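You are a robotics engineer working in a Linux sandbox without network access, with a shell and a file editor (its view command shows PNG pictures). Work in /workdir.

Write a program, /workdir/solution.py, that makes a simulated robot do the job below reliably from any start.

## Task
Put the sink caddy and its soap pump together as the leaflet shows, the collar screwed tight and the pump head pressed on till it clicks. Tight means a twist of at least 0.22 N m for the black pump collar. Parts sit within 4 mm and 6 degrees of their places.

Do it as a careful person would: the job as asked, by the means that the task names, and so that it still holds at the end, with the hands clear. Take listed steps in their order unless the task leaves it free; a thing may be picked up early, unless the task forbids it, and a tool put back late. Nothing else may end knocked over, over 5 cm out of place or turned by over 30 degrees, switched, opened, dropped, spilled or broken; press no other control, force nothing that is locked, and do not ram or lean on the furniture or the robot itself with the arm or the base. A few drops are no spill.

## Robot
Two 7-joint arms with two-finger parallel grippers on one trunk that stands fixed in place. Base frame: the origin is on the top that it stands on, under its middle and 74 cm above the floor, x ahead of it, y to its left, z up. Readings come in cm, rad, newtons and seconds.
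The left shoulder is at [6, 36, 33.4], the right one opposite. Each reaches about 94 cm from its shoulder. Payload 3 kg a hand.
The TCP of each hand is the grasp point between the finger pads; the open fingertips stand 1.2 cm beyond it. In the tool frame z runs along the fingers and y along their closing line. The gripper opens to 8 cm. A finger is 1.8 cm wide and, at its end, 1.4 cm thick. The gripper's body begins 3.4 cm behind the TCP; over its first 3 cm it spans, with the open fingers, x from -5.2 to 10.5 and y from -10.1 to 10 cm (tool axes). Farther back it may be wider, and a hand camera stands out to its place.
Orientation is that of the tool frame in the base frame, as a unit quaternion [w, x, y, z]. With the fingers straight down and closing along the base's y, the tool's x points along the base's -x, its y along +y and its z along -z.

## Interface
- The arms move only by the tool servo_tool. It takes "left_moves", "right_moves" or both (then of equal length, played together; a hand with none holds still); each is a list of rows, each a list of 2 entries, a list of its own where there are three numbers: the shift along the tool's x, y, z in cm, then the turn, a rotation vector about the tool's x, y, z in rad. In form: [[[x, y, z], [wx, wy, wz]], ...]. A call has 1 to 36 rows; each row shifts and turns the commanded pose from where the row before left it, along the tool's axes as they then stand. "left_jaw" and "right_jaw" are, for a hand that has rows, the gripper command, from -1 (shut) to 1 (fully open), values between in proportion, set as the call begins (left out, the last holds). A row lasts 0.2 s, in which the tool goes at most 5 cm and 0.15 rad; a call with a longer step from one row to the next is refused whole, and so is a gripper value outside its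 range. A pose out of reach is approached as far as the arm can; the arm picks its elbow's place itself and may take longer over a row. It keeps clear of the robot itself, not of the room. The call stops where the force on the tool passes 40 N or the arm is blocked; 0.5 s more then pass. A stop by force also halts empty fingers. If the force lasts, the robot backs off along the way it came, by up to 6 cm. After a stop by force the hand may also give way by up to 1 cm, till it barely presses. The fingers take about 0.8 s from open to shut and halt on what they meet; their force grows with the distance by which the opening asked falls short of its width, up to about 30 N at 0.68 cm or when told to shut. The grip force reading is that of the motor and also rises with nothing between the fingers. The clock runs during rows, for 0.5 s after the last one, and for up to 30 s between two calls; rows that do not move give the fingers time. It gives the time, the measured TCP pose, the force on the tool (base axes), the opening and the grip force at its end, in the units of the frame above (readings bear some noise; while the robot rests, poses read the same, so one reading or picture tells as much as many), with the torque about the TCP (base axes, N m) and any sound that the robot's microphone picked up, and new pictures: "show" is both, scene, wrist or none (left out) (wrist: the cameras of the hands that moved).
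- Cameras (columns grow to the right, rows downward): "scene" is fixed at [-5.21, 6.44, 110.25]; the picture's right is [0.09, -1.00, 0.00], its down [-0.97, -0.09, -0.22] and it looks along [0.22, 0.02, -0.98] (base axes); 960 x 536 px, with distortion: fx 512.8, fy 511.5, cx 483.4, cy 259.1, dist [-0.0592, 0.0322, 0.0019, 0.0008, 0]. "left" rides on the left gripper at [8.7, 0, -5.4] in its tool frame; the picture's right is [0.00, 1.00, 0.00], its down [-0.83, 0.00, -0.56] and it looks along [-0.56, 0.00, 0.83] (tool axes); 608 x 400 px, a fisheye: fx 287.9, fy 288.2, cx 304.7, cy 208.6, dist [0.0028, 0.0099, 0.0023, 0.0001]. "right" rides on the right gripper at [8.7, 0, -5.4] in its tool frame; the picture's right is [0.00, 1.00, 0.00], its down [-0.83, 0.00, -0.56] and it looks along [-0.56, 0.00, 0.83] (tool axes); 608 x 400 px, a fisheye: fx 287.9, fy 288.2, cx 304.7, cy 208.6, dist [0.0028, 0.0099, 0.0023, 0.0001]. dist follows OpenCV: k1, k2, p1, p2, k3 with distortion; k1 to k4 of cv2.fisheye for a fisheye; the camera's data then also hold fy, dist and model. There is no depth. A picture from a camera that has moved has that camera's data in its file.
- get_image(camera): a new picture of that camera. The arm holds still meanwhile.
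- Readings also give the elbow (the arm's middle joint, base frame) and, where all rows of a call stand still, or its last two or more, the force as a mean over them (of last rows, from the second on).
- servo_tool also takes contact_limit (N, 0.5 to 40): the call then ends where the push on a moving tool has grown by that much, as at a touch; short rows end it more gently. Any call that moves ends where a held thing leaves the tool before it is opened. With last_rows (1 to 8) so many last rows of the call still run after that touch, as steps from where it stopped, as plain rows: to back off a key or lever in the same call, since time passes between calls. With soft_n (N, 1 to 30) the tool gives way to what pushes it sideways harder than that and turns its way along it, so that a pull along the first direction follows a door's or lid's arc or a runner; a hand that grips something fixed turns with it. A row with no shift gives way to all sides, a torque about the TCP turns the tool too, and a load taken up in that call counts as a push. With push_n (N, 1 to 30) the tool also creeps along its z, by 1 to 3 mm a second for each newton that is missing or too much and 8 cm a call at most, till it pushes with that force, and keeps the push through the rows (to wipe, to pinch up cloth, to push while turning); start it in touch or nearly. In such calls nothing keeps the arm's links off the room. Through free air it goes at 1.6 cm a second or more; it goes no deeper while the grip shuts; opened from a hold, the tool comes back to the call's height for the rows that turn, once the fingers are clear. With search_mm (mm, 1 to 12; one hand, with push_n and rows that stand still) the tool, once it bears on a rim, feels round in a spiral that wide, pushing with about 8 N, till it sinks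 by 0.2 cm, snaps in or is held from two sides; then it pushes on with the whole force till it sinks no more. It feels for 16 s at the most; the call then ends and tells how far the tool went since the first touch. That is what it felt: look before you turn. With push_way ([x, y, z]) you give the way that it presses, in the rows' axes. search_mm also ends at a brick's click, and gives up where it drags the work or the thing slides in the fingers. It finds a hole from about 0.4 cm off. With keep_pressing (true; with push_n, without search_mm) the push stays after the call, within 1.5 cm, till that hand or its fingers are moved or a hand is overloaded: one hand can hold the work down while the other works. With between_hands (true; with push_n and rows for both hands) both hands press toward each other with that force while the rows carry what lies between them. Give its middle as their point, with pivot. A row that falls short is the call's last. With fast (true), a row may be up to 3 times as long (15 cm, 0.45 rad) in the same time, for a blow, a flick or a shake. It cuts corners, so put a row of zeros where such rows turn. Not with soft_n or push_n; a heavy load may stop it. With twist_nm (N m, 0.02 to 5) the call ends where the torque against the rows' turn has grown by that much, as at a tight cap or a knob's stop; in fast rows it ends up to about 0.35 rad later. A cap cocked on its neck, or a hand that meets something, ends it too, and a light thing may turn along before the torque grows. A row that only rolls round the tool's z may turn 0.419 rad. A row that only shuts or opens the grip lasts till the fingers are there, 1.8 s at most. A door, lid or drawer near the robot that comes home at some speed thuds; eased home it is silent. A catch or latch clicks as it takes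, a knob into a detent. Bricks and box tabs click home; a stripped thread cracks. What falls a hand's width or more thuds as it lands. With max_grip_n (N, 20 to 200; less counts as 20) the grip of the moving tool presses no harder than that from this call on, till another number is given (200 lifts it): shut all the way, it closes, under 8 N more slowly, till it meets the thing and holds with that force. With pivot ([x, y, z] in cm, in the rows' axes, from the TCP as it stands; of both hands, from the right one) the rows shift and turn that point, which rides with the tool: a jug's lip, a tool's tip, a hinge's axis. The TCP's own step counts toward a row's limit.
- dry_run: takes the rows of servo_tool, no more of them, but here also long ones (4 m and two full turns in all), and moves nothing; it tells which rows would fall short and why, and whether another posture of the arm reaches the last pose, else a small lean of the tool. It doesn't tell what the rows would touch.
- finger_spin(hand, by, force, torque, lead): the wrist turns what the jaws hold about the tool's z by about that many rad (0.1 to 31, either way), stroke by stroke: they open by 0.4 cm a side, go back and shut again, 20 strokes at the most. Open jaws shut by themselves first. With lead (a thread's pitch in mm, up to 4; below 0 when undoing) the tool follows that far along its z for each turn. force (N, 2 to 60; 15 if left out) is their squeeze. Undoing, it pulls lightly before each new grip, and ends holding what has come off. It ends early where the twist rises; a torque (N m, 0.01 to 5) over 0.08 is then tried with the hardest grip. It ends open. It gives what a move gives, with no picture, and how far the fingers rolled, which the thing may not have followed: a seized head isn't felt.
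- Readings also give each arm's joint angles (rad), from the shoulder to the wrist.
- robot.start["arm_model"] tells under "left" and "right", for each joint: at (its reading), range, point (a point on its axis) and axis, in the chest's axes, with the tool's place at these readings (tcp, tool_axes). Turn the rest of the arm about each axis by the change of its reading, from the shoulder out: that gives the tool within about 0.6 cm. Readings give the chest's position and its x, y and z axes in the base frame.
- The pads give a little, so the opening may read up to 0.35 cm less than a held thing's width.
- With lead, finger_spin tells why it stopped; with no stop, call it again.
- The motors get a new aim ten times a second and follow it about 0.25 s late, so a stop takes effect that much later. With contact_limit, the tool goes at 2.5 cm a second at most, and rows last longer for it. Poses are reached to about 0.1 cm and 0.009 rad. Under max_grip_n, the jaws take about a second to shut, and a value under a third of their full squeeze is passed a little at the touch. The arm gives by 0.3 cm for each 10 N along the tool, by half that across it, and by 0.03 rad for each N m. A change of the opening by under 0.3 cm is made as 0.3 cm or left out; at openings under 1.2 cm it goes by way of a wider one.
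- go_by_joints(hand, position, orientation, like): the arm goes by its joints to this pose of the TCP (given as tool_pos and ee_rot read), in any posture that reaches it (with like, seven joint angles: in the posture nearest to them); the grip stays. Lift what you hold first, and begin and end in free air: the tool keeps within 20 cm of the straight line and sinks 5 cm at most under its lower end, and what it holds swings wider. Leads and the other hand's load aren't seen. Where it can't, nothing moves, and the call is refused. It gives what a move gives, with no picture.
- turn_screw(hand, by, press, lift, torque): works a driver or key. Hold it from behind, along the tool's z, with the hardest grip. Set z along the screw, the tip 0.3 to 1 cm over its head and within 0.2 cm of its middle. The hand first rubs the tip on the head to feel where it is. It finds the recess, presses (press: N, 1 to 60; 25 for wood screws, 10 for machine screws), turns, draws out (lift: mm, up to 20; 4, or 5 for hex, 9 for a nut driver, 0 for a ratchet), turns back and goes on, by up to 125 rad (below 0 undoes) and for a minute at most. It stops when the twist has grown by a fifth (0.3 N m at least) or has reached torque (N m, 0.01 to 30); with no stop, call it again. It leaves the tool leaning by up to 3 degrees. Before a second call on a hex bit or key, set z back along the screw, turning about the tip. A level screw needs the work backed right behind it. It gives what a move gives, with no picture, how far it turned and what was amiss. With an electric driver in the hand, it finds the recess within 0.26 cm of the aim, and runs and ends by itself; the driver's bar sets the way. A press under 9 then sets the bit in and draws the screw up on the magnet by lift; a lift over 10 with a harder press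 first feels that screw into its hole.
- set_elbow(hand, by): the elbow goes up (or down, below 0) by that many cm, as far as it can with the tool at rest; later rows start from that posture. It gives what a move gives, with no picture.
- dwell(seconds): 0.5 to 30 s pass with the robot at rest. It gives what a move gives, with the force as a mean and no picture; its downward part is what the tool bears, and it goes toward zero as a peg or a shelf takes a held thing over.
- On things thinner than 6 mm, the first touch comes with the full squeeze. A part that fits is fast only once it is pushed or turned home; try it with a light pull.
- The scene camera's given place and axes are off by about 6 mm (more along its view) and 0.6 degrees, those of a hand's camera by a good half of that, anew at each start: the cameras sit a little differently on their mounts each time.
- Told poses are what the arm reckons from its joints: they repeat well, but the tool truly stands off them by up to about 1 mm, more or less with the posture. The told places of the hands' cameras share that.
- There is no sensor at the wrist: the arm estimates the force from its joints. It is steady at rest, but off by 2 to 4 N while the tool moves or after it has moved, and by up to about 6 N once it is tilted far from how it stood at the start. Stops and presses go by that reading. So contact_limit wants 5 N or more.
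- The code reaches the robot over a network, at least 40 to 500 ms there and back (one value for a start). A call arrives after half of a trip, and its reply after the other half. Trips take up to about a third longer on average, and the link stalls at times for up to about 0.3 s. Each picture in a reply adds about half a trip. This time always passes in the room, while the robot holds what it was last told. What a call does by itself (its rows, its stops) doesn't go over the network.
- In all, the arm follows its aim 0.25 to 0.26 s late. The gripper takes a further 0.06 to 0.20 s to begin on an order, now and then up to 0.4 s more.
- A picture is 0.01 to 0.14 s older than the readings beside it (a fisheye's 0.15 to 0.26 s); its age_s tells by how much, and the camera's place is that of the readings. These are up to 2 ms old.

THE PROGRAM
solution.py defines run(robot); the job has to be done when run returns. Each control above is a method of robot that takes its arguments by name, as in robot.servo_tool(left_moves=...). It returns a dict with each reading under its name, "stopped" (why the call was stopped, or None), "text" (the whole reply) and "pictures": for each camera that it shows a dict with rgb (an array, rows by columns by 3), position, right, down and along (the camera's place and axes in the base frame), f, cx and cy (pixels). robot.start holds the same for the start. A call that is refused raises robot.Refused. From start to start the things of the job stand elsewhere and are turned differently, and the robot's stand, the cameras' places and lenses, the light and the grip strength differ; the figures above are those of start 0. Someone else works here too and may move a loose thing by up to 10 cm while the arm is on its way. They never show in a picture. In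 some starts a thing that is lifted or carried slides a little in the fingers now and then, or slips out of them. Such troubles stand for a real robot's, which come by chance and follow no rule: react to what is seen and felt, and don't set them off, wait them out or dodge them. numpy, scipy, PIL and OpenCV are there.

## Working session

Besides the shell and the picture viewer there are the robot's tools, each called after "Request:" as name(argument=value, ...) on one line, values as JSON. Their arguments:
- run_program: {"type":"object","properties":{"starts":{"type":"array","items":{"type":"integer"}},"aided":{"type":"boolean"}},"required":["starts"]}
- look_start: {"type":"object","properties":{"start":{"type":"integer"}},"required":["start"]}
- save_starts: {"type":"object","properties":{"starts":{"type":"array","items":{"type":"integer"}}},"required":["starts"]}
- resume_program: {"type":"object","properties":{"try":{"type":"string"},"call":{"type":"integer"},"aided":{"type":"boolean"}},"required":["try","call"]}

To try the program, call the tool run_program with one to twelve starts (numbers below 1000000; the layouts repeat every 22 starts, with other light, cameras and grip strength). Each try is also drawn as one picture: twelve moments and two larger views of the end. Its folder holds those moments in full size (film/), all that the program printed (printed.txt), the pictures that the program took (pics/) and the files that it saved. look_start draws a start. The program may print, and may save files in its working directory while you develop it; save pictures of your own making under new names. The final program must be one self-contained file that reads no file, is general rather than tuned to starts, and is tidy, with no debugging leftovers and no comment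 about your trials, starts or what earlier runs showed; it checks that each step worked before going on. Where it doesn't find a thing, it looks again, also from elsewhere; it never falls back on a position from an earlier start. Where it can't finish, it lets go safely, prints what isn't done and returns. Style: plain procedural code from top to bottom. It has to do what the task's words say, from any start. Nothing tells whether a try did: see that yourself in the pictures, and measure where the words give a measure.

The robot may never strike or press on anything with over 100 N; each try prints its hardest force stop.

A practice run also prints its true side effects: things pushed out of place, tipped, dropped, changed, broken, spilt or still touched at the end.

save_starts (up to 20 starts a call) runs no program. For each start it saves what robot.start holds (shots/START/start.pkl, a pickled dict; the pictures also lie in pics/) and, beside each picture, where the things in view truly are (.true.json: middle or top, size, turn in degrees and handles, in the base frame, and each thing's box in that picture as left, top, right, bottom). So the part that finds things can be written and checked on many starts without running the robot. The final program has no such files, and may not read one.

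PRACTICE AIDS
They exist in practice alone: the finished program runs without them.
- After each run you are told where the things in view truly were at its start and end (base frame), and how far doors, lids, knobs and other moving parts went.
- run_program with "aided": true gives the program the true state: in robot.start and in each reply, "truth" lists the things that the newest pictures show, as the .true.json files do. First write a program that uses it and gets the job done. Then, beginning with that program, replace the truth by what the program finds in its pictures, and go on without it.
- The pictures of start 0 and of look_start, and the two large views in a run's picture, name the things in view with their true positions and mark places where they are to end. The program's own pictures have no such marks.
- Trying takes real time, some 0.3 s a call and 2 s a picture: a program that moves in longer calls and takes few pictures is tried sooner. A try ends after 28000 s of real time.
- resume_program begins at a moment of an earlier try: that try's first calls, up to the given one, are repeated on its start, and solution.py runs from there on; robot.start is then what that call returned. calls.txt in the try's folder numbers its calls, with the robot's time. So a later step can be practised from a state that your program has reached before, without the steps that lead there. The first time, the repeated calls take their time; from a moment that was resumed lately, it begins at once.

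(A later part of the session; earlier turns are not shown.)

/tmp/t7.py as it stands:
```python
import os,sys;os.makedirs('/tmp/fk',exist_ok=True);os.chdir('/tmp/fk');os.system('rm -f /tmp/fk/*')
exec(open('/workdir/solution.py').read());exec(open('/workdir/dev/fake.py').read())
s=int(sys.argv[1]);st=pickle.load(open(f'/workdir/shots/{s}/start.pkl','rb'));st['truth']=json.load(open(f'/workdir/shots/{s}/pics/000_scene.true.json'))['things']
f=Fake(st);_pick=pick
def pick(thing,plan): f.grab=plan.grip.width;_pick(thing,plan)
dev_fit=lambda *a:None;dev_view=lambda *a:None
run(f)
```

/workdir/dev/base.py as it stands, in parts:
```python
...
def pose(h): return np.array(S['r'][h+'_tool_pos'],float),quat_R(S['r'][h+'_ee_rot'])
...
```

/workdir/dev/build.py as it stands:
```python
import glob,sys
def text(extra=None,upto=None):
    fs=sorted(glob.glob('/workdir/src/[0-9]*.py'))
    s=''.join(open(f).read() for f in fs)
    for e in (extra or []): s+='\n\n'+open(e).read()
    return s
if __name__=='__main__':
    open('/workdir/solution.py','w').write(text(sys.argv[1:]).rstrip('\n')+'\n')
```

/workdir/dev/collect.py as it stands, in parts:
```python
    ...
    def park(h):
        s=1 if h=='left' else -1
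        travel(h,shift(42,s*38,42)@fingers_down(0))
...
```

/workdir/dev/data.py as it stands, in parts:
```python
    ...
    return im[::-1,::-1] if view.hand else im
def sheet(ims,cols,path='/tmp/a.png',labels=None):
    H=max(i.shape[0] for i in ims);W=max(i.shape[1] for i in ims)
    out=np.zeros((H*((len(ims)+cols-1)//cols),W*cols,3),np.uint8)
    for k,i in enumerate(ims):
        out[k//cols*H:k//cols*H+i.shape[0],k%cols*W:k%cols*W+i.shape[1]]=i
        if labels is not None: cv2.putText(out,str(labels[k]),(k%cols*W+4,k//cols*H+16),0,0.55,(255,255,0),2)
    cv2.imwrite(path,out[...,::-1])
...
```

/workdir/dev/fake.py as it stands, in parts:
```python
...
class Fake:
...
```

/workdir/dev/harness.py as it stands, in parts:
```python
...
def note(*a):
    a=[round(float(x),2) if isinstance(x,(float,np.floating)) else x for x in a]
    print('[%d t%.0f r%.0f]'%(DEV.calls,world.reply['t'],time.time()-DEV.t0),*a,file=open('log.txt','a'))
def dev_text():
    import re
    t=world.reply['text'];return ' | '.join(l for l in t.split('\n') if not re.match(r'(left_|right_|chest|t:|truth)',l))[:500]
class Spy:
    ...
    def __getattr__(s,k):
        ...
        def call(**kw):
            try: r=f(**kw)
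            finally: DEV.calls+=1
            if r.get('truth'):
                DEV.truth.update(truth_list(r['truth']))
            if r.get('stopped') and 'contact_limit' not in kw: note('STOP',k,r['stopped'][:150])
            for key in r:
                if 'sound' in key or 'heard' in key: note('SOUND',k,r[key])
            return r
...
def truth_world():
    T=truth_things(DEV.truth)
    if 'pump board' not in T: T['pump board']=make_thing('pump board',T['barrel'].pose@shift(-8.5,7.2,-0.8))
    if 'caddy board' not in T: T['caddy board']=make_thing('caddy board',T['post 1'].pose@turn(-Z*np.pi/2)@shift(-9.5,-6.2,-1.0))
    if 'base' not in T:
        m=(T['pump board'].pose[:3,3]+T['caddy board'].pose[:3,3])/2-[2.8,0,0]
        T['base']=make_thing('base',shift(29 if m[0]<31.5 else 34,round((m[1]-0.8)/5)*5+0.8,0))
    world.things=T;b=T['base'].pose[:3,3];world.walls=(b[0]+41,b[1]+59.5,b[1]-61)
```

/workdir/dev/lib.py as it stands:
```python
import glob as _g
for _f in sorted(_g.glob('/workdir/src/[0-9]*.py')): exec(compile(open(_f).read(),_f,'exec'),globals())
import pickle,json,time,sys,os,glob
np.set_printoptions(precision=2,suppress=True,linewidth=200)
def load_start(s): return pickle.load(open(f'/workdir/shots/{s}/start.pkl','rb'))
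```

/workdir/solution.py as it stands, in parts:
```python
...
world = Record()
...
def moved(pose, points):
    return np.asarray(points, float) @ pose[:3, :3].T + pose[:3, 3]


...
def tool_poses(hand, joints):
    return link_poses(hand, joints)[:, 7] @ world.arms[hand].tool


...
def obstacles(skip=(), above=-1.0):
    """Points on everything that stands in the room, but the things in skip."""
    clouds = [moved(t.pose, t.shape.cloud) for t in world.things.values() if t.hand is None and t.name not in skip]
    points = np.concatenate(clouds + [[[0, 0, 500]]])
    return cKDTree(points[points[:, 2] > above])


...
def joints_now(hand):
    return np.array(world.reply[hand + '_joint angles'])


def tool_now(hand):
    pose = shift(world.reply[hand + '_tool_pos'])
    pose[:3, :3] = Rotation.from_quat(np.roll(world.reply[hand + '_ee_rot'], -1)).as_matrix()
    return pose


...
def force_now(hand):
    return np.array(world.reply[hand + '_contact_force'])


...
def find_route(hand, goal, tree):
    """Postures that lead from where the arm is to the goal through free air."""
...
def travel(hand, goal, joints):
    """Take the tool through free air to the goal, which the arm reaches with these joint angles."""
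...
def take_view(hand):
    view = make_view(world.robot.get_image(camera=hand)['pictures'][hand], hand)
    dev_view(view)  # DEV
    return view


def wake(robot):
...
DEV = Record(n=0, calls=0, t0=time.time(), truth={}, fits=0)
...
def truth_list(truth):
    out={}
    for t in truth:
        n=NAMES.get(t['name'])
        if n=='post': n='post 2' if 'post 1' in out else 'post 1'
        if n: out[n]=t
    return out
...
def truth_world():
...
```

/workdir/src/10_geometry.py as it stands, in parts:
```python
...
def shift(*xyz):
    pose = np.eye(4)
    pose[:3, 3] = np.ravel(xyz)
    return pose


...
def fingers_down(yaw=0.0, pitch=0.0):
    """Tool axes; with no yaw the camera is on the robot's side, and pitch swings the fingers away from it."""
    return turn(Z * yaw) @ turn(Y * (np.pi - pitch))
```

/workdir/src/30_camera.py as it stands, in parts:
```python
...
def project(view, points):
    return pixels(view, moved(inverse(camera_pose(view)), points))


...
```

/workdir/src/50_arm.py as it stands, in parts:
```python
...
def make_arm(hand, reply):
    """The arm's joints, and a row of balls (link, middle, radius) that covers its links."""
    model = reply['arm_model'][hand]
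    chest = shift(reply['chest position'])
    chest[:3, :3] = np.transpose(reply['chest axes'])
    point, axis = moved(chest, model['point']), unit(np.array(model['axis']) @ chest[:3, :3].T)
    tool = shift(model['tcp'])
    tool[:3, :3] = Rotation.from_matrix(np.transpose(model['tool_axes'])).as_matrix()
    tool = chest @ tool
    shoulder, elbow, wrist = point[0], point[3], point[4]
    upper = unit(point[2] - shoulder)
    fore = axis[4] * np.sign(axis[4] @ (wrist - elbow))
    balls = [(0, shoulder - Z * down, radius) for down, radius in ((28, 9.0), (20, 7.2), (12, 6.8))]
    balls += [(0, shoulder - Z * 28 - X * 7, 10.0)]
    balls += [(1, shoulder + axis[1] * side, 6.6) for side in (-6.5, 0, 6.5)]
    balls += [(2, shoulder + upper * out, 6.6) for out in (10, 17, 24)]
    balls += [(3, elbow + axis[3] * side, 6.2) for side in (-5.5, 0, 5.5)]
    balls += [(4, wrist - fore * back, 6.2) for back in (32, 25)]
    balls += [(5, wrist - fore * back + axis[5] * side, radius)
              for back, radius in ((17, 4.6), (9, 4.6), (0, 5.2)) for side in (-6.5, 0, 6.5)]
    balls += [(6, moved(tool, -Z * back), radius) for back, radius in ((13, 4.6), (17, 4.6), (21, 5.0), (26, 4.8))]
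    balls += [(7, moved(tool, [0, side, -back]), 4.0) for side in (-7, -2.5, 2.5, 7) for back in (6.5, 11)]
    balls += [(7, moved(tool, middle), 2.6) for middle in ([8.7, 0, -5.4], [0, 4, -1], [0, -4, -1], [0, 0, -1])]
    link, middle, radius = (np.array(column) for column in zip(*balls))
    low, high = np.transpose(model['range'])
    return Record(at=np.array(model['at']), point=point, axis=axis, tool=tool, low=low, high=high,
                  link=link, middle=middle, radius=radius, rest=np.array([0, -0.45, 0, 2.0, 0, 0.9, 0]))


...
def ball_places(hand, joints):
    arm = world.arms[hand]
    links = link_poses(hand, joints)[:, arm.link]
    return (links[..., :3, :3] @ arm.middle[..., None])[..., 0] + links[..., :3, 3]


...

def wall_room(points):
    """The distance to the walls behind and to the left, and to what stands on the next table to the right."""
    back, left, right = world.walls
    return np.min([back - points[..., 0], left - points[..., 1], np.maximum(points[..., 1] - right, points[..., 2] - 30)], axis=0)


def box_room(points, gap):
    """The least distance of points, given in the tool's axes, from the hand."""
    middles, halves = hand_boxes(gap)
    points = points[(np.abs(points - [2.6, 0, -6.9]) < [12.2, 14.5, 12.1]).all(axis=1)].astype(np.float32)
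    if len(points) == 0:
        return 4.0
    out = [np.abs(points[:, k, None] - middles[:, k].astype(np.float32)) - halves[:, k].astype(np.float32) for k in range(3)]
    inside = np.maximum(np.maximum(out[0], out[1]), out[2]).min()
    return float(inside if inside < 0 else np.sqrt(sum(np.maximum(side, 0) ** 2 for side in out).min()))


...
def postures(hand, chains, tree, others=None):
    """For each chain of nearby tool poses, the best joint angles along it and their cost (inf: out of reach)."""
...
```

Request:
run_program(starts=[7,11], aided=true)

```text
start 7: the program ran to its end; ended at 4 s after 2 calls; force stops 1, the hardest at 40 N; side effects: none; picture: runs/009_start7/film.png
truly, at the start (base frame, cm): square soap bottle middle [40.9, 34.1, 6.6], turned 17.0 degrees; white pump barrel middle [45.3, 22.6, 6.7], turned -90.0 degrees; steel valve ball middle [50.2, 23.0, 1.5], turned 168.0 degrees; pump spring middle [40.1, 17.3, 1.1], turned 179.0 degrees; pump plunger middle [34.3, 39.9, 3.0], turned 79.0 degrees; square rail post middle [47.8, -21.9, 7.5], turned -2.0 degrees; square rail post middle [47.6, -28.3, 7.5], turned -2.0 degrees; steel cloth rail middle [36.3, -35.9, 2.7], turned -92.0 degrees; slatted drip grid middle [28.7, -23.1, 1.5], turned -178.0 degrees; scouring stone middle [17.0, -21.0, 1.3], turned -63.0 degrees; orange brush cup middle [38.0, -21.5, 2.9], turned 152.0 degrees; wooden palm brush middle [39.1, -29.1, 4.5], turned -92.0 degrees; black pump collar middle [20.1, 28.2, 1.4], turned 113.0 degrees; steel pump head middle [25.9, 43.5, 1.2], turned -2.0 degrees; caddy leaflet middle [63.5, 0.8, 13.3], turned -90.0 degrees; blue pump board middle [36.8, 29.8, 2.5], turned -90.0 degrees
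truly, at the end (base frame, cm): square soap bottle middle [40.9, 34.1, 6.6], turned 17.0 degrees; white pump barrel middle [45.3, 22.6, 6.7], turned -90.0 degrees; steel valve ball middle [50.2, 23.0, 1.5], turned 168.0 degrees; pump spring middle [40.1, 17.3, 1.1], turned 179.0 degrees; pump plunger middle [34.3, 39.9, 3.0], turned 79.0 degrees; square rail post middle [47.8, -21.9, 7.5], turned -2.0 degrees; square rail post middle [47.6, -28.3, 7.5], turned -2.0 degrees; steel cloth rail middle [36.3, -35.9, 2.7], turned -92.0 degrees; slatted drip grid middle [28.7, -23.1, 1.5], turned -178.0 degrees; scouring stone middle [17.0, -21.0, 1.3], turned -63.0 degrees; orange brush cup middle [38.0, -21.5, 2.9], turned 152.0 degrees; wooden palm brush middle [39.1, -29.1, 4.5], turned -92.0 degrees; black pump collar middle [20.1, 28.2, 1.4], turned 113.0 degrees; steel pump head middle [25.9, 43.5, 1.2], turned -2.0 degrees; blue pump board middle [36.8, 29.8, 2.5], turned -90.0 degrees; caddy leaflet middle [63.5, 0.8, 13.3], turned -90.0 degrees
alibrate();continue
    ~~~~^^^^^^^^^
  File "solution.py", line 837, in park
    travel(hand, tool_poses(hand, rest)[0], rest)
    ~~~~~~^^^^^^^^^^^^^^^^^^^^^^^^^^^^^^^^^^^^^^^
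  File "solution.py", line 828, in travel
    go_leg(hand, joints, goal)
    ~~~~~~^^^^^^^^^^^^^^^^^^^^
  File "solution.py", line 812, in go_leg
    raise Trouble(f"the {hand} arm was stopped ({world.reply['stopped']})")
<run_path>.Trouble: the right arm was stopped (stopped (right hand): the force on the tool passed its limit at 40 N (the readings are from after the stop); the commanded pose is now the measured one)

start 11: the program ran to its end; ended at 3 s after 1 calls; force stops 1, the hardest at 40 N; side effects: none; picture: runs/009_start11/film.png
truly, at the start (base frame, cm): square soap bottle middle [43.9, 47.6, 6.6], turned -9.0 degrees; white pump barrel middle [40.3, 37.6, 6.7], turned -90.0 degrees; steel valve ball middle [28.5, 36.3, 1.5], turned -61.0 degrees; pump spring middle [38.2, 49.4, 1.9], turned -51.0 degrees; pump plunger middle [44.4, 38.8, 3.0], turned -1.0 degrees; square rail post middle [42.1, -7.4, 7.5], turned 1.0 degrees; square rail post middle [42.2, -13.8, 7.5], turned 1.0 degrees; steel cloth rail middle [31.3, -21.9, 2.7], turned -89.0 degrees; slatted drip grid middle [7.5, -18.2, 0.7], turned 87.0 degrees; scouring stone middle [19.1, -8.9, 2.1], turned 135.0 degrees; orange brush cup middle [30.4, -6.0, 2.9], turned 129.0 degrees; wooden palm brush middle [32.0, -15.1, 4.5], turned 120.0 degrees; black pump collar middle [22.4, 59.4, 1.4], turned 66.0 degrees; steel pump head middle [19.3, 41.7, 2.0], turned 154.0 degrees; caddy leaflet middle [58.3, 20.8, 13.3], turned -89.0 degrees; blue pump board middle [31.8, 44.8, 2.5], turned -90.0 degrees
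truly, at the end (base frame, cm): square soap bottle middle [43.9, 47.6, 6.6], turned -9.0 degrees; white pump barrel middle [40.3, 37.6, 6.7], turned -90.0 degrees; steel valve ball middle [28.5, 36.3, 1.5], turned -61.0 degrees; pump spring middle [38.2, 49.4, 1.9], turned -51.0 degrees; pump plunger middle [44.4, 38.8, 3.0], turned -1.0 degrees; square rail post middle [42.1, -7.4, 7.5], turned 1.0 degrees; square rail post middle [42.2, -13.8, 7.5], turned 1.0 degrees; steel cloth rail middle [31.3, -21.9, 2.7], turned -89.0 degrees; slatted drip grid middle [7.5, -18.2, 0.7], turned 87.0 degrees; scouring stone middle [19.1, -8.9, 2.1], turned 135.0 degrees; orange brush cup middle [30.4, -6.0, 2.9], turned 129.0 degrees; wooden palm brush middle [32.0, -15.1, 4.5], turned 120.0 degrees; black pump collar middle [22.4, 59.4, 1.4], turned 66.0 degrees; steel pump head middle [19.3, 41.7, 2.0], turned 154.0 degrees; blue pump board middle [31.8, 44.8, 2.5], turned -90.0 degrees; caddy leaflet middle [58.3, 20.8, 13.3], turned -89.0 degrees
t');park('left');calibrate();continue
    ~~~~^^^^^^^^^
  File "solution.py", line 837, in park
    travel(hand, tool_poses(hand, rest)[0], rest)
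    ~~~~~~^^^^^^^^^^^^^^^^^^^^^^^^^^^^^^^^^^^^^^^
  File "solution.py", line 827, in travel
    go_leg(hand, leg)
    ~~~~~~^^^^^^^^^^^
  File "solution.py", line 812, in go_leg
    raise Trouble(f"the {hand} arm was stopped ({world.reply['stopped']})")
<run_path>.Trouble: the right arm was stopped (stopped (right hand): the force on the tool passed its limit at 40 N (the readings are from after the stop); the commanded pose is now the measured one)
```

```bash
cd /workdir && cat runs/009_start7/calls.txt; head -c 600 runs/009_start7/log.txt; ls runs/009_start7/film; cat > /tmp/t8.py <<'E'
import os,sys;os.chdir('/tmp/fk')
exec(open('/workdir/solution.py').read());exec(open('/workdir/dev/fake.py').read())
for s in (7,11):
    st=pickle.load(open(f'/workdir/shots/{s}/start.pkl','rb'));st['truth']=json.load(open(f'/workdir/shots/{s}/pics/000_scene.true.json'))['things']
    wake(Fake(st));DEV.truth=truth_list(st['truth']);truth_world()
    print(joints_now('right'),tool_now('right')[:3,3],world.things['leaflet'].pose[:3,3],moved(world.things['leaflet'].pose,world.things['leaflet'].shape.middle))
    for l in find_route('right',world.arms['right'].rest,obstacles()): print(l,tool_poses('right',l)[0][:3,3],tool_poses('right',l)[0][:3,2])
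E
python /tmp/t8.py
```

```text
1 2.6 s go_by_joints
2 4.0 s go_by_joints
[2 t3 r4] STOP go_by_joints stopped (right hand): the force on the tool passed its limit at 40 N (the readings are from after the stop); the commanded pose is now the measured on
[2 t4 r4] Traceback (most recent call last):
  File "solution.py", line 1297, in run
    try: steps(robot)
         ~~~~~^^^^^^^
  File "solution.py", line 1308, in steps
    park('right');park('left');calibrate();continue
    ~~~~^^^^^^^^^
  File "solution.py", line 837, in park
    travel(hand, tool_poses(hand, rest)[0], rest)
    ~~~~~~^^^^^^^^^^^^^^^^^^^^^^^^^^^^^^^^^^^^^^^
  File "solution.py", line 828, in trave00_0s.png
01_0s.png
02_0s.png
03_0s.png
04_0s.png
05_0s.png
06_4s.png
07_4s.png
08_4s.png
09_4s.png
10_4s.png
11_4s.png
[ 0.25  0.36  0.12  1.77 -0.05  1.01  0.38] [ 66.63 -13.65  25.97] [53.87  0.8   0.09] [63.5  0.8 13.3]
[ 0.22 -0.04  0.13  1.99  0.01  1.19  0.35] [ 57.25 -17.03  38.02] [ 0.  0. -1.]
[ 0.   -0.45  0.    2.    0.    0.9   0.  ] [ 57.88 -35.99  64.15] [ 0.64  0.   -0.77]
[ 0.7   0.4   0.05  1.71 -0.02  1.03  0.76] [54.48  8.66 26.01] [48.67 20.63  0.09] [58.3 20.8 13.3]
[ 0.35 -0.3   0.02  1.84 -0.    1.25  0.37] [ 54.42 -17.07  58.83] [ 0.32  0.11 -0.94]
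[ 0.   -0.45  0.    2.    0.    0.9   0.  ] [ 57.9  -36.01  64.15] [ 0.64  0.   -0.77]
```

View /workdir/runs/009_start11/film.png

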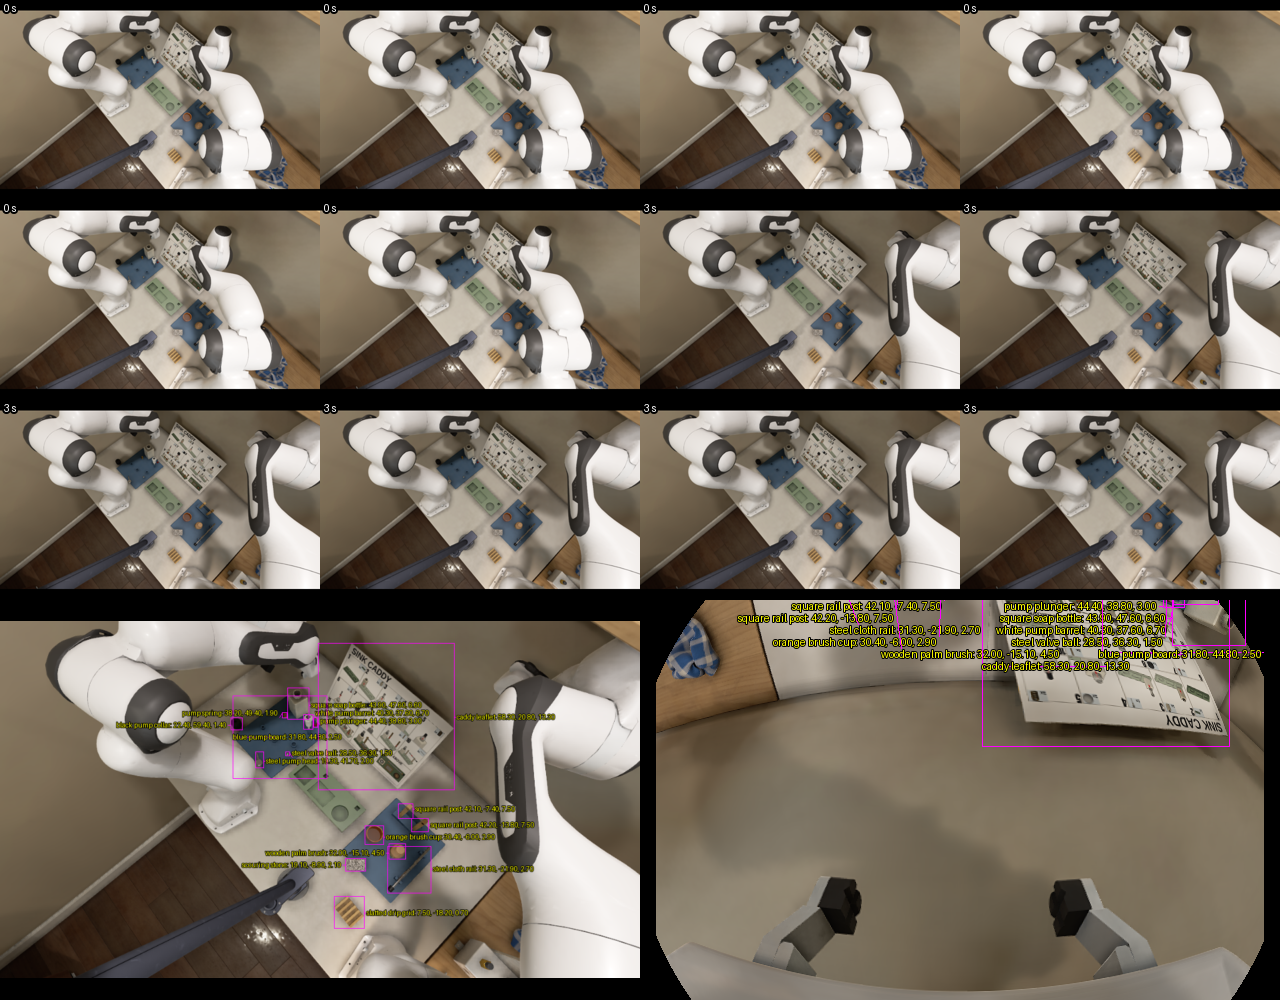

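```bash
cd /workdir && cat > dev/exp3.py <<'E'
def run(robot):
    robot=Spy(robot);wake(robot);DEV.truth=truth_list(robot.start['truth']);truth_world()
    def go(h,g):
        q,c=postures(h,[[g]],obstacles())
        try: travel(h,g,q[0,0])
        except Trouble as e: note(e)
    try: park('right')
    except Trouble as e: note(e,tool_now('right')[:3,3],joints_now('right'),force_now('right'),world.reply['right_torque'],dev_text())
    world.reply=robot.dwell(seconds=1);note(force_now('right'),tool_now('right')[:3,3])
    go('right',shift(35,-36,35)@fingers_down(0))
    go('left',shift(35,36,35)@fingers_down(0))
    for g in (shift(45,-10,40)@fingers_down(0.3,1.2),shift(42,-10,45)@fingers_down(0.9,1.3),shift(45,-36,45)@fingers_down(-0.5,1.3)):
        go('right',g);take_view('right')
    print(open('log.txt').read()[-1200:])
E
python dev/build.py dev/harness.py dev/exp3.py
```

```text
(no output)
```

Request:
run_program(starts=[11], aided=true)

```text
start 11: the program ran to its end; ended at 26 s after 10 calls; force stops 1, the hardest at 40 N; side effects: none; picture: runs/010_start11/film.png
truly, at the start (base frame, cm): square soap bottle middle [43.9, 47.6, 6.6], turned -9.0 degrees; white pump barrel middle [40.3, 37.6, 6.7], turned -90.0 degrees; steel valve ball middle [28.5, 36.3, 1.5], turned -61.0 degrees; pump spring middle [38.2, 49.4, 1.9], turned -51.0 degrees; pump plunger middle [44.4, 38.8, 3.0], turned -1.0 degrees; square rail post middle [42.1, -7.4, 7.5], turned 1.0 degrees; square rail post middle [42.2, -13.8, 7.5], turned 1.0 degrees; steel cloth rail middle [31.3, -21.9, 2.7], turned -89.0 degrees; slatted drip grid middle [7.5, -18.2, 0.7], turned 87.0 degrees; scouring stone middle [19.1, -8.9, 2.1], turned 135.0 degrees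; orange brush cup middle [30.4, -6.0, 2.9], turned 129.0 degrees; wooden palm brush middle [32.0, -15.1, 4.5], turned 120.0 degrees; black pump collar middle [22.4, 59.4, 1.4], turned 66.0 degrees; steel pump head middle [19.3, 41.7, 2.0], turned 154.0 degrees; caddy leaflet middle [58.3, 20.8, 13.3], turned -89.0 degrees; blue pump board middle [31.8, 44.8, 2.5], turned -90.0 degrees
truly, at the end (base frame, cm): square soap bottle middle [43.9, 47.6, 6.6], turned -9.0 degrees; white pump barrel middle [40.3, 37.6, 6.7], turned -90.0 degrees; steel valve ball middle [28.5, 36.3, 1.5], turned -61.0 degrees; pump spring middle [38.2, 49.4, 1.9], turned -51.0 degrees; pump plunger middle [44.4, 38.8, 3.0], turned -1.0 degrees; square rail post middle [42.1, -7.4, 7.5], turned 1.0 degrees; square rail post middle [42.2, -13.8, 7.5], turned 1.0 degrees; scouring stone middle [19.1, -8.9, 2.1], turned 135.0 degrees; orange brush cup middle [30.4, -6.0, 2.9], turned 129.0 degrees; wooden palm brush middle [32.0, -15.1, 4.5], turned 120.0 degrees; black pump collar middle [22.4, 59.4, 1.4], turned 66.0 degrees; steel pump head middle [19.3, 41.7, 2.0], turned 154.0 degrees; blue pump board middle [31.8, 44.8, 2.5], turned -90.0 degrees; caddy leaflet middle [58.3, 20.8, 13.3], turned -89.0 degrees; green caddy base middle [29.0, 15.8, 1.2], turned -90.0 degrees
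[1 t0 r3] STOP go_by_joints stopped (right hand): the force on the tool passed its limit at 40 N (the readings are from after the stop); the commanded pose is now the measured on
[1 t3 r3] the right arm was stopped (stopped (right hand): the force on the tool passed its limit at 40 N (the readings are from after the stop); the commanded pose is now the measured one) [ 56.74 -11.13  52.15] [ 0.51 -0.14 -0.04  1.82 -0.02  1.21  0.46] [ 1.9 -0.3 -2.6] [0.03, 0.31, 0.01] the right wrist leant on something, up to 11 N | stops so far: 1, the hardest at 40 N | stopped (right hand): the force on the tool passed its limit at 40 N (the readings are from after the stop); the commanded pose is now the measured one
[2 t5 r4] [ 2.   0.  -1.3] [ 56.72 -11.03  52.13]
```

```bash
cd /workdir && cat > dev/wv.py <<'E'
import sys,pickle,glob,numpy as np,cv2
from types import SimpleNamespace
# wv.py dir cols scale files(ids)   wrist views / fit pictures of a run -> /tmp/a.png
d=sys.argv[1];cols=int(sys.argv[2]);sc=float(sys.argv[3]);ims=[]
for a in sys.argv[4:]:
    if a[0]=='f':
        for f in sorted(glob.glob(f'{d}/f{int(a[1:]):04d}*.jpg')): ims.append(cv2.resize(cv2.imread(f),None,fx=sc,fy=sc,interpolation=cv2.INTER_AREA))
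        continue
    im=pickle.load(open(f'{d}/w{int(a):04d}.pkl','rb'))['view'].image[::-1,::-1].astype(np.float32)
    im=cv2.resize((np.clip(im/np.percentile(im,99.5),0,1)**0.8*255).astype(np.uint8),None,fx=sc,fy=sc,interpolation=cv2.INTER_CUBIC)[...,::-1].copy()
    cv2.putText(im,a,(4,16),0,0.6,(0,255,255),2);ims.append(im)
H=max(i.shape[0] for i in ims);W=max(i.shape[1] for i in ims)
out=np.zeros((H*((len(ims)+cols-1)//cols),W*cols,3),np.uint8)
for k,i in enumerate(ims): out[k//cols*H:k//cols*H+i.shape[0],k%cols*W:k%cols*W+i.shape[1]]=i
cv2.imwrite('/tmp/a.png',out)
E
ls runs/010_start11/w*; python dev/wv.py runs/010_start11 3 1 $(ls runs/010_start11/w* | sed 's/.*w0*//;s/.pkl//')
```

```text
runs/010_start11/w0006.pkl
runs/010_start11/w0008.pkl
runs/010_start11/w0010.pkl
```

View /tmp/a.png

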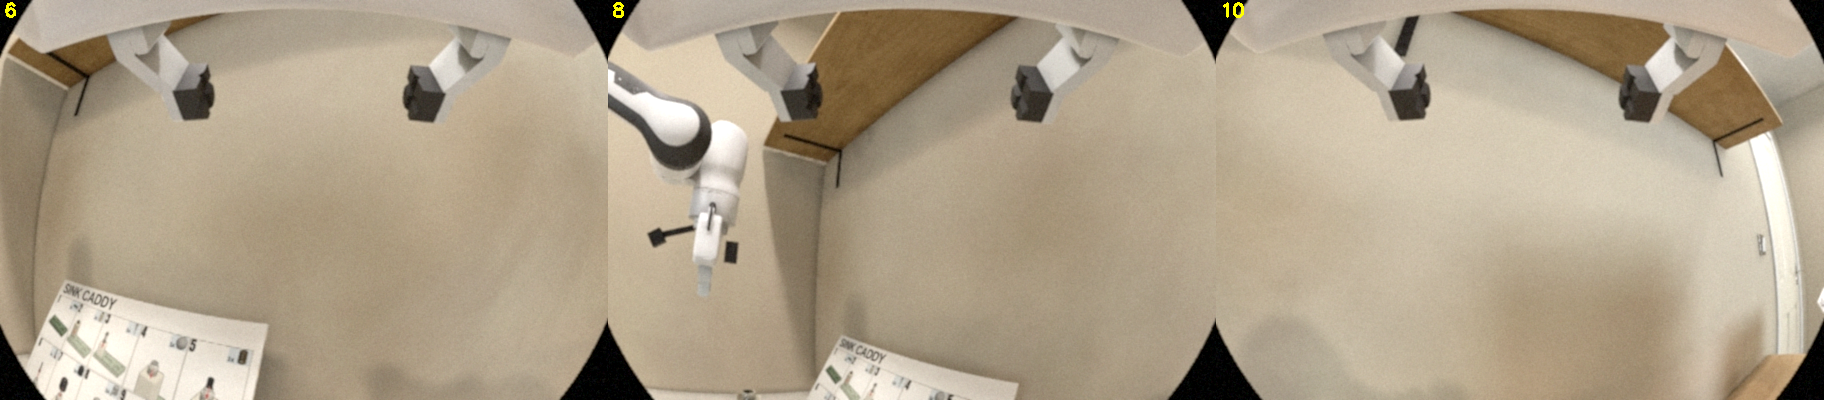

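```bash
cd /workdir && cat > /tmp/t9.py <<'E'
exec(open('/workdir/dev/data.py').read())
from scipy.optimize import least_squares
wake(Record(start=load_start(11)))
V={i:pickle.load(open(f'runs/010_start11/w{i:04d}.pkl','rb'))['view'] for i in (6,8,10)}
def uv(x,y): return np.array([607-x,399-y],float)
def tri(obs,x0): 
    r=least_squares(lambda p:np.concatenate([project(V[i],p)-uv(*o) for i,o in obs]),x0);return r.x,r.cost
print('bracket corner',tri([(6,(88,77)),(8,(840-608,152))],[70,70,75]))
print('bracket low',tri([(6,(77,115)),(8,(838-608,186))],[70,70,65]))
print('front left',tri([(6,(8,50)),(8,(765-608,146))],[50,70,75]))
def on_z(i,o,z):
    return least_squares(lambda p:project(V[i],np.r_[p,z])-uv(*o),[60,0]).x
for z in (74,76,78,80):
    print(z,'front',on_z(8,(832-608,12),z),on_z(8,(765-608,146),z),on_z(10,(1781-1216,126),z),'back',on_z(8,(1015-608,18),z),on_z(8,(842-608,150),z),on_z(10,(1452-1216,12),z),on_z(6,(220,15),z),'mid bracket',on_z(10,(1413-1216,18),z))
b=ball_places('right',np.array([0.51,-0.14,-0.04,1.82,-0.02,1.21,0.46]))[0];a=world.arms['right']
for k in np.argsort(-b[:,2]-a.radius)[:8]: print(a.link[k],b[k],a.radius[k])
E
python /tmp/t9.py
```

```text
bracket corner (array([66.15, 52.45, 73.6 ]), np.float64(0.2578182485528453))
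bracket low (array([69.45, 59.17, 66.05]), np.float64(0.564127768513714))
front left (array([45.43, 59.64, 72.89]), np.float64(1.261523146845842))
74 front [44.24 11.23] [46.04 62.06] [  45.96 -122.05] back [65.89 -5.03] [66.23 51.71] [ 65.7  -36.24] [66.75 12.12] mid bracket [ 68.89 -31.  ]
76 front [44.61 12.72] [46.51 66.38] [  46.36 -127.04] back [67.46 -4.45] [67.82 55.45] [ 67.21 -36.45] [68.21 13.33] mid bracket [ 70.57 -30.91]
78 front [44.98 14.21] [46.98 70.69] [  46.77 -132.02] back [69.04 -3.86] [69.41 59.19] [ 68.71 -36.65] [69.66 14.54] mid bracket [ 72.25 -30.83]
80 front [45.35 15.7 ] [47.46 75.01] [  47.17 -137.01] back [70.61 -3.27] [71.01 62.93] [ 70.22 -36.86] [71.11 15.75] mid bracket [ 73.93 -30.74]
6 [ 50.65 -13.41  77.16] 4.8
4 [ 15.94 -31.21  73.34] 6.2
4 [ 22.14 -28.06  72.58] 6.2
6 [ 51.79 -12.9   72.32] 5.0
5 [ 32.19 -30.23  71.8 ] 4.6
5 [ 29.23 -24.44  71.7 ] 4.6
5 [ 26.27 -18.66  71.61] 4.6
5 [ 39.27 -26.62  70.92] 4.6
```

```bash
cd /workdir
python - <<'E'
s=open('/workdir/src/50_arm.py').read()
s=s.replace("rest=np.array([0, -0.45, 0, 2.0, 0, 0.9, 0]))","rest=np.array([0, -0.6, 0, 2.5, 0, 1.24, -0.3]))")
a=s.index('def wall_room');b=s.index('def box_room')
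s=s[:a]+'''def wall_room(points):
    """The distance to the walls behind and to the left, to the wall shelf, and to what stands on the next table."""
    x, y, z = np.moveaxis(points - world.origin, -1, 0)
    return np.min([40 - x, 59.5 - y, np.maximum(13 - x, 76 - z), np.maximum(y + 61, z - 30)], axis=0)


'''+s[b:]
open('/workdir/src/50_arm.py','w').write(s)
s=open('/workdir/dev/harness.py').read()
s=s.replace("world.walls=(b[0]+41,b[1]+59.5,b[1]-61)","world.origin=b*[1,1,0]")
s=s.replace("            for key in r:\n","            if 'leant' in r.get('text',''): note('LEANT',[l for l in r['text'].split('\\n') if 'leant' in l])\n            for key in r:\n")
open('/workdir/dev/harness.py','w').write(s)
E
python dev/build.py dev/harness.py dev/exp2.py
```

```text
(no output)
```

Request:
run_program(starts=[7,11], aided=true)

```text
start 7: the program ran to its end; ended at 230 s after 116 calls; force stops 0; side effects: none; picture: runs/011_start7/film.png
truly, at the start (base frame, cm): square soap bottle middle [40.9, 34.1, 6.6], turned 17.0 degrees; white pump barrel middle [45.3, 22.6, 6.7], turned -90.0 degrees; steel valve ball middle [50.2, 23.0, 1.5], turned 168.0 degrees; pump spring middle [40.1, 17.3, 1.1], turned 179.0 degrees; pump plunger middle [34.3, 39.9, 3.0], turned 79.0 degrees; square rail post middle [47.8, -21.9, 7.5], turned -2.0 degrees; square rail post middle [47.6, -28.3, 7.5], turned -2.0 degrees; steel cloth rail middle [36.3, -35.9, 2.7], turned -92.0 degrees; slatted drip grid middle [28.7, -23.1, 1.5], turned -178.0 degrees; scouring stone middle [17.0, -21.0, 1.3], turned -63.0 degrees; orange brush cup middle [38.0, -21.5, 2.9], turned 152.0 degrees; wooden palm brush middle [39.1, -29.1, 4.5], turned -92.0 degrees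; black pump collar middle [20.1, 28.2, 1.4], turned 113.0 degrees; steel pump head middle [25.9, 43.5, 1.2], turned -2.0 degrees; caddy leaflet middle [63.5, 0.8, 13.3], turned -90.0 degrees; blue pump board middle [36.8, 29.8, 2.5], turned -90.0 degrees
truly, at the end (base frame, cm): square soap bottle middle [32.7, 10.6, 6.4], turned 90.0 degrees; white pump barrel middle [32.7, 10.5, 7.5], turned -105.0 degrees; pump plunger middle [32.6, 10.6, 14.4], turned 61.0 degrees; square rail post middle [47.8, -21.9, 7.5], turned -2.0 degrees; square rail post middle [47.6, -28.3, 7.5], turned -2.0 degrees; steel cloth rail middle [36.3, -35.9, 2.7], turned -92.0 degrees; slatted drip grid middle [28.7, -23.1, 1.5], turned -178.0 degrees; scouring stone middle [17.0, -21.0, 1.3], turned -63.0 degrees; orange brush cup middle [38.0, -21.5, 2.9], turned 152.0 degrees; wooden palm brush middle [39.1, -29.1, 4.5], turned -92.0 degrees; black pump collar middle [20.1, 28.2, 1.4], turned 113.0 degrees; steel pump head middle [25.9, 43.5, 1.2], turned -2.0 degrees; green caddy base middle [34.0, 0.8, 1.2], turned -90.0 degrees; caddy leaflet middle [63.5, 0.8, 13.3], turned -90.0 degrees; blue pump board middle [36.8, 29.8, 2.5], turned -90.0 degrees; blue caddy board middle [38.1, -27.8, 1.4], turned -92.0 degrees

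start 11: the program ran to its end; ended at 183 s after 70 calls; force stops 0; side effects: caddy ball is still touched; picture: runs/011_start11/film.png
truly, at the start (base frame, cm): square soap bottle middle [43.9, 47.6, 6.6], turned -9.0 degrees; white pump barrel middle [40.3, 37.6, 6.7], turned -90.0 degrees; steel valve ball middle [28.5, 36.3, 1.5], turned -61.0 degrees; pump spring middle [38.2, 49.4, 1.9], turned -51.0 degrees; pump plunger middle [44.4, 38.8, 3.0], turned -1.0 degrees; square rail post middle [42.1, -7.4, 7.5], turned 1.0 degrees; square rail post middle [42.2, -13.8, 7.5], turned 1.0 degrees; steel cloth rail middle [31.3, -21.9, 2.7], turned -89.0 degrees; slatted drip grid middle [7.5, -18.2, 0.7], turned 87.0 degrees; scouring stone middle [19.1, -8.9, 2.1], turned 135.0 degrees; orange brush cup middle [30.4, -6.0, 2.9], turned 129.0 degrees; wooden palm brush middle [32.0, -15.1, 4.5], turned 120.0 degrees; black pump collar middle [22.4, 59.4, 1.4], turned 66.0 degrees; steel pump head middle [19.3, 41.7, 2.0], turned 154.0 degrees; caddy leaflet middle [58.3, 20.8, 13.3], turned -89.0 degrees; blue pump board middle [31.8, 44.8, 2.5], turned -90.0 degrees
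truly, at the end (base frame, cm): square soap bottle middle [27.6, 25.7, 6.4], turned -90.0 degrees; white pump barrel middle [27.5, 25.7, 7.5], turned -120.0 degrees; steel valve ball middle [28.5, 36.3, 6.5], turned -61.0 degrees; pump spring middle [38.2, 49.4, 1.9], turned -51.0 degrees; pump plunger middle [44.4, 38.8, 3.0], turned -1.0 degrees; square rail post middle [42.1, -7.4, 7.5], turned 1.0 degrees; square rail post middle [42.2, -13.8, 7.5], turned 1.0 degrees; steel cloth rail middle [31.3, -21.9, 2.7], turned -89.0 degrees; slatted drip grid middle [7.5, -18.2, 0.7], turned 87.0 degrees; scouring stone middle [19.1, -8.9, 2.1], turned 135.0 degrees; orange brush cup middle [30.4, -6.0, 2.9], turned 129.0 degrees; wooden palm brush middle [32.0, -15.1, 4.5], turned 120.0 degrees; black pump collar middle [22.4, 59.4, 1.4], turned 66.0 degrees; steel pump head middle [19.3, 41.7, 2.0], turned 154.0 degrees; blue pump board middle [31.8, 44.8, 2.5], turned -90.0 degrees; green caddy base middle [29.0, 15.8, 1.2], turned -90.0 degrees
^^^^^^^^^^^^^^^^^^^^^^^^^^^^^^^^^^^^^^^^^^^^^^^^^^^^^^^^^^^^^^^^^^^^^^^^^^^^^^^^^^^^^^^^^^^^^^^^^^
  File "solution.py", line 1285, in put
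    early=carry(thing,plan,seat,point)
  File "solution.py", line 1145, in carry
    travel(hand, place.chain[0], place.joints[0])
    ~~~~~~^^^^^^^^^^^^^^^^^^^^^^^^^^^^^^^^^^^^^^^
  File "solution.py", line 827, in travel
    go_leg(hand, leg)
    ~~~~~~^^^^^^^^^^^
  File "solution.py", line 809, in go_leg
    raise Trouble(f'the {hand} arm refused a move ({refusal})')
<run_path>.Trouble: the right arm refused a move (it found no way there; nothing moved)
```

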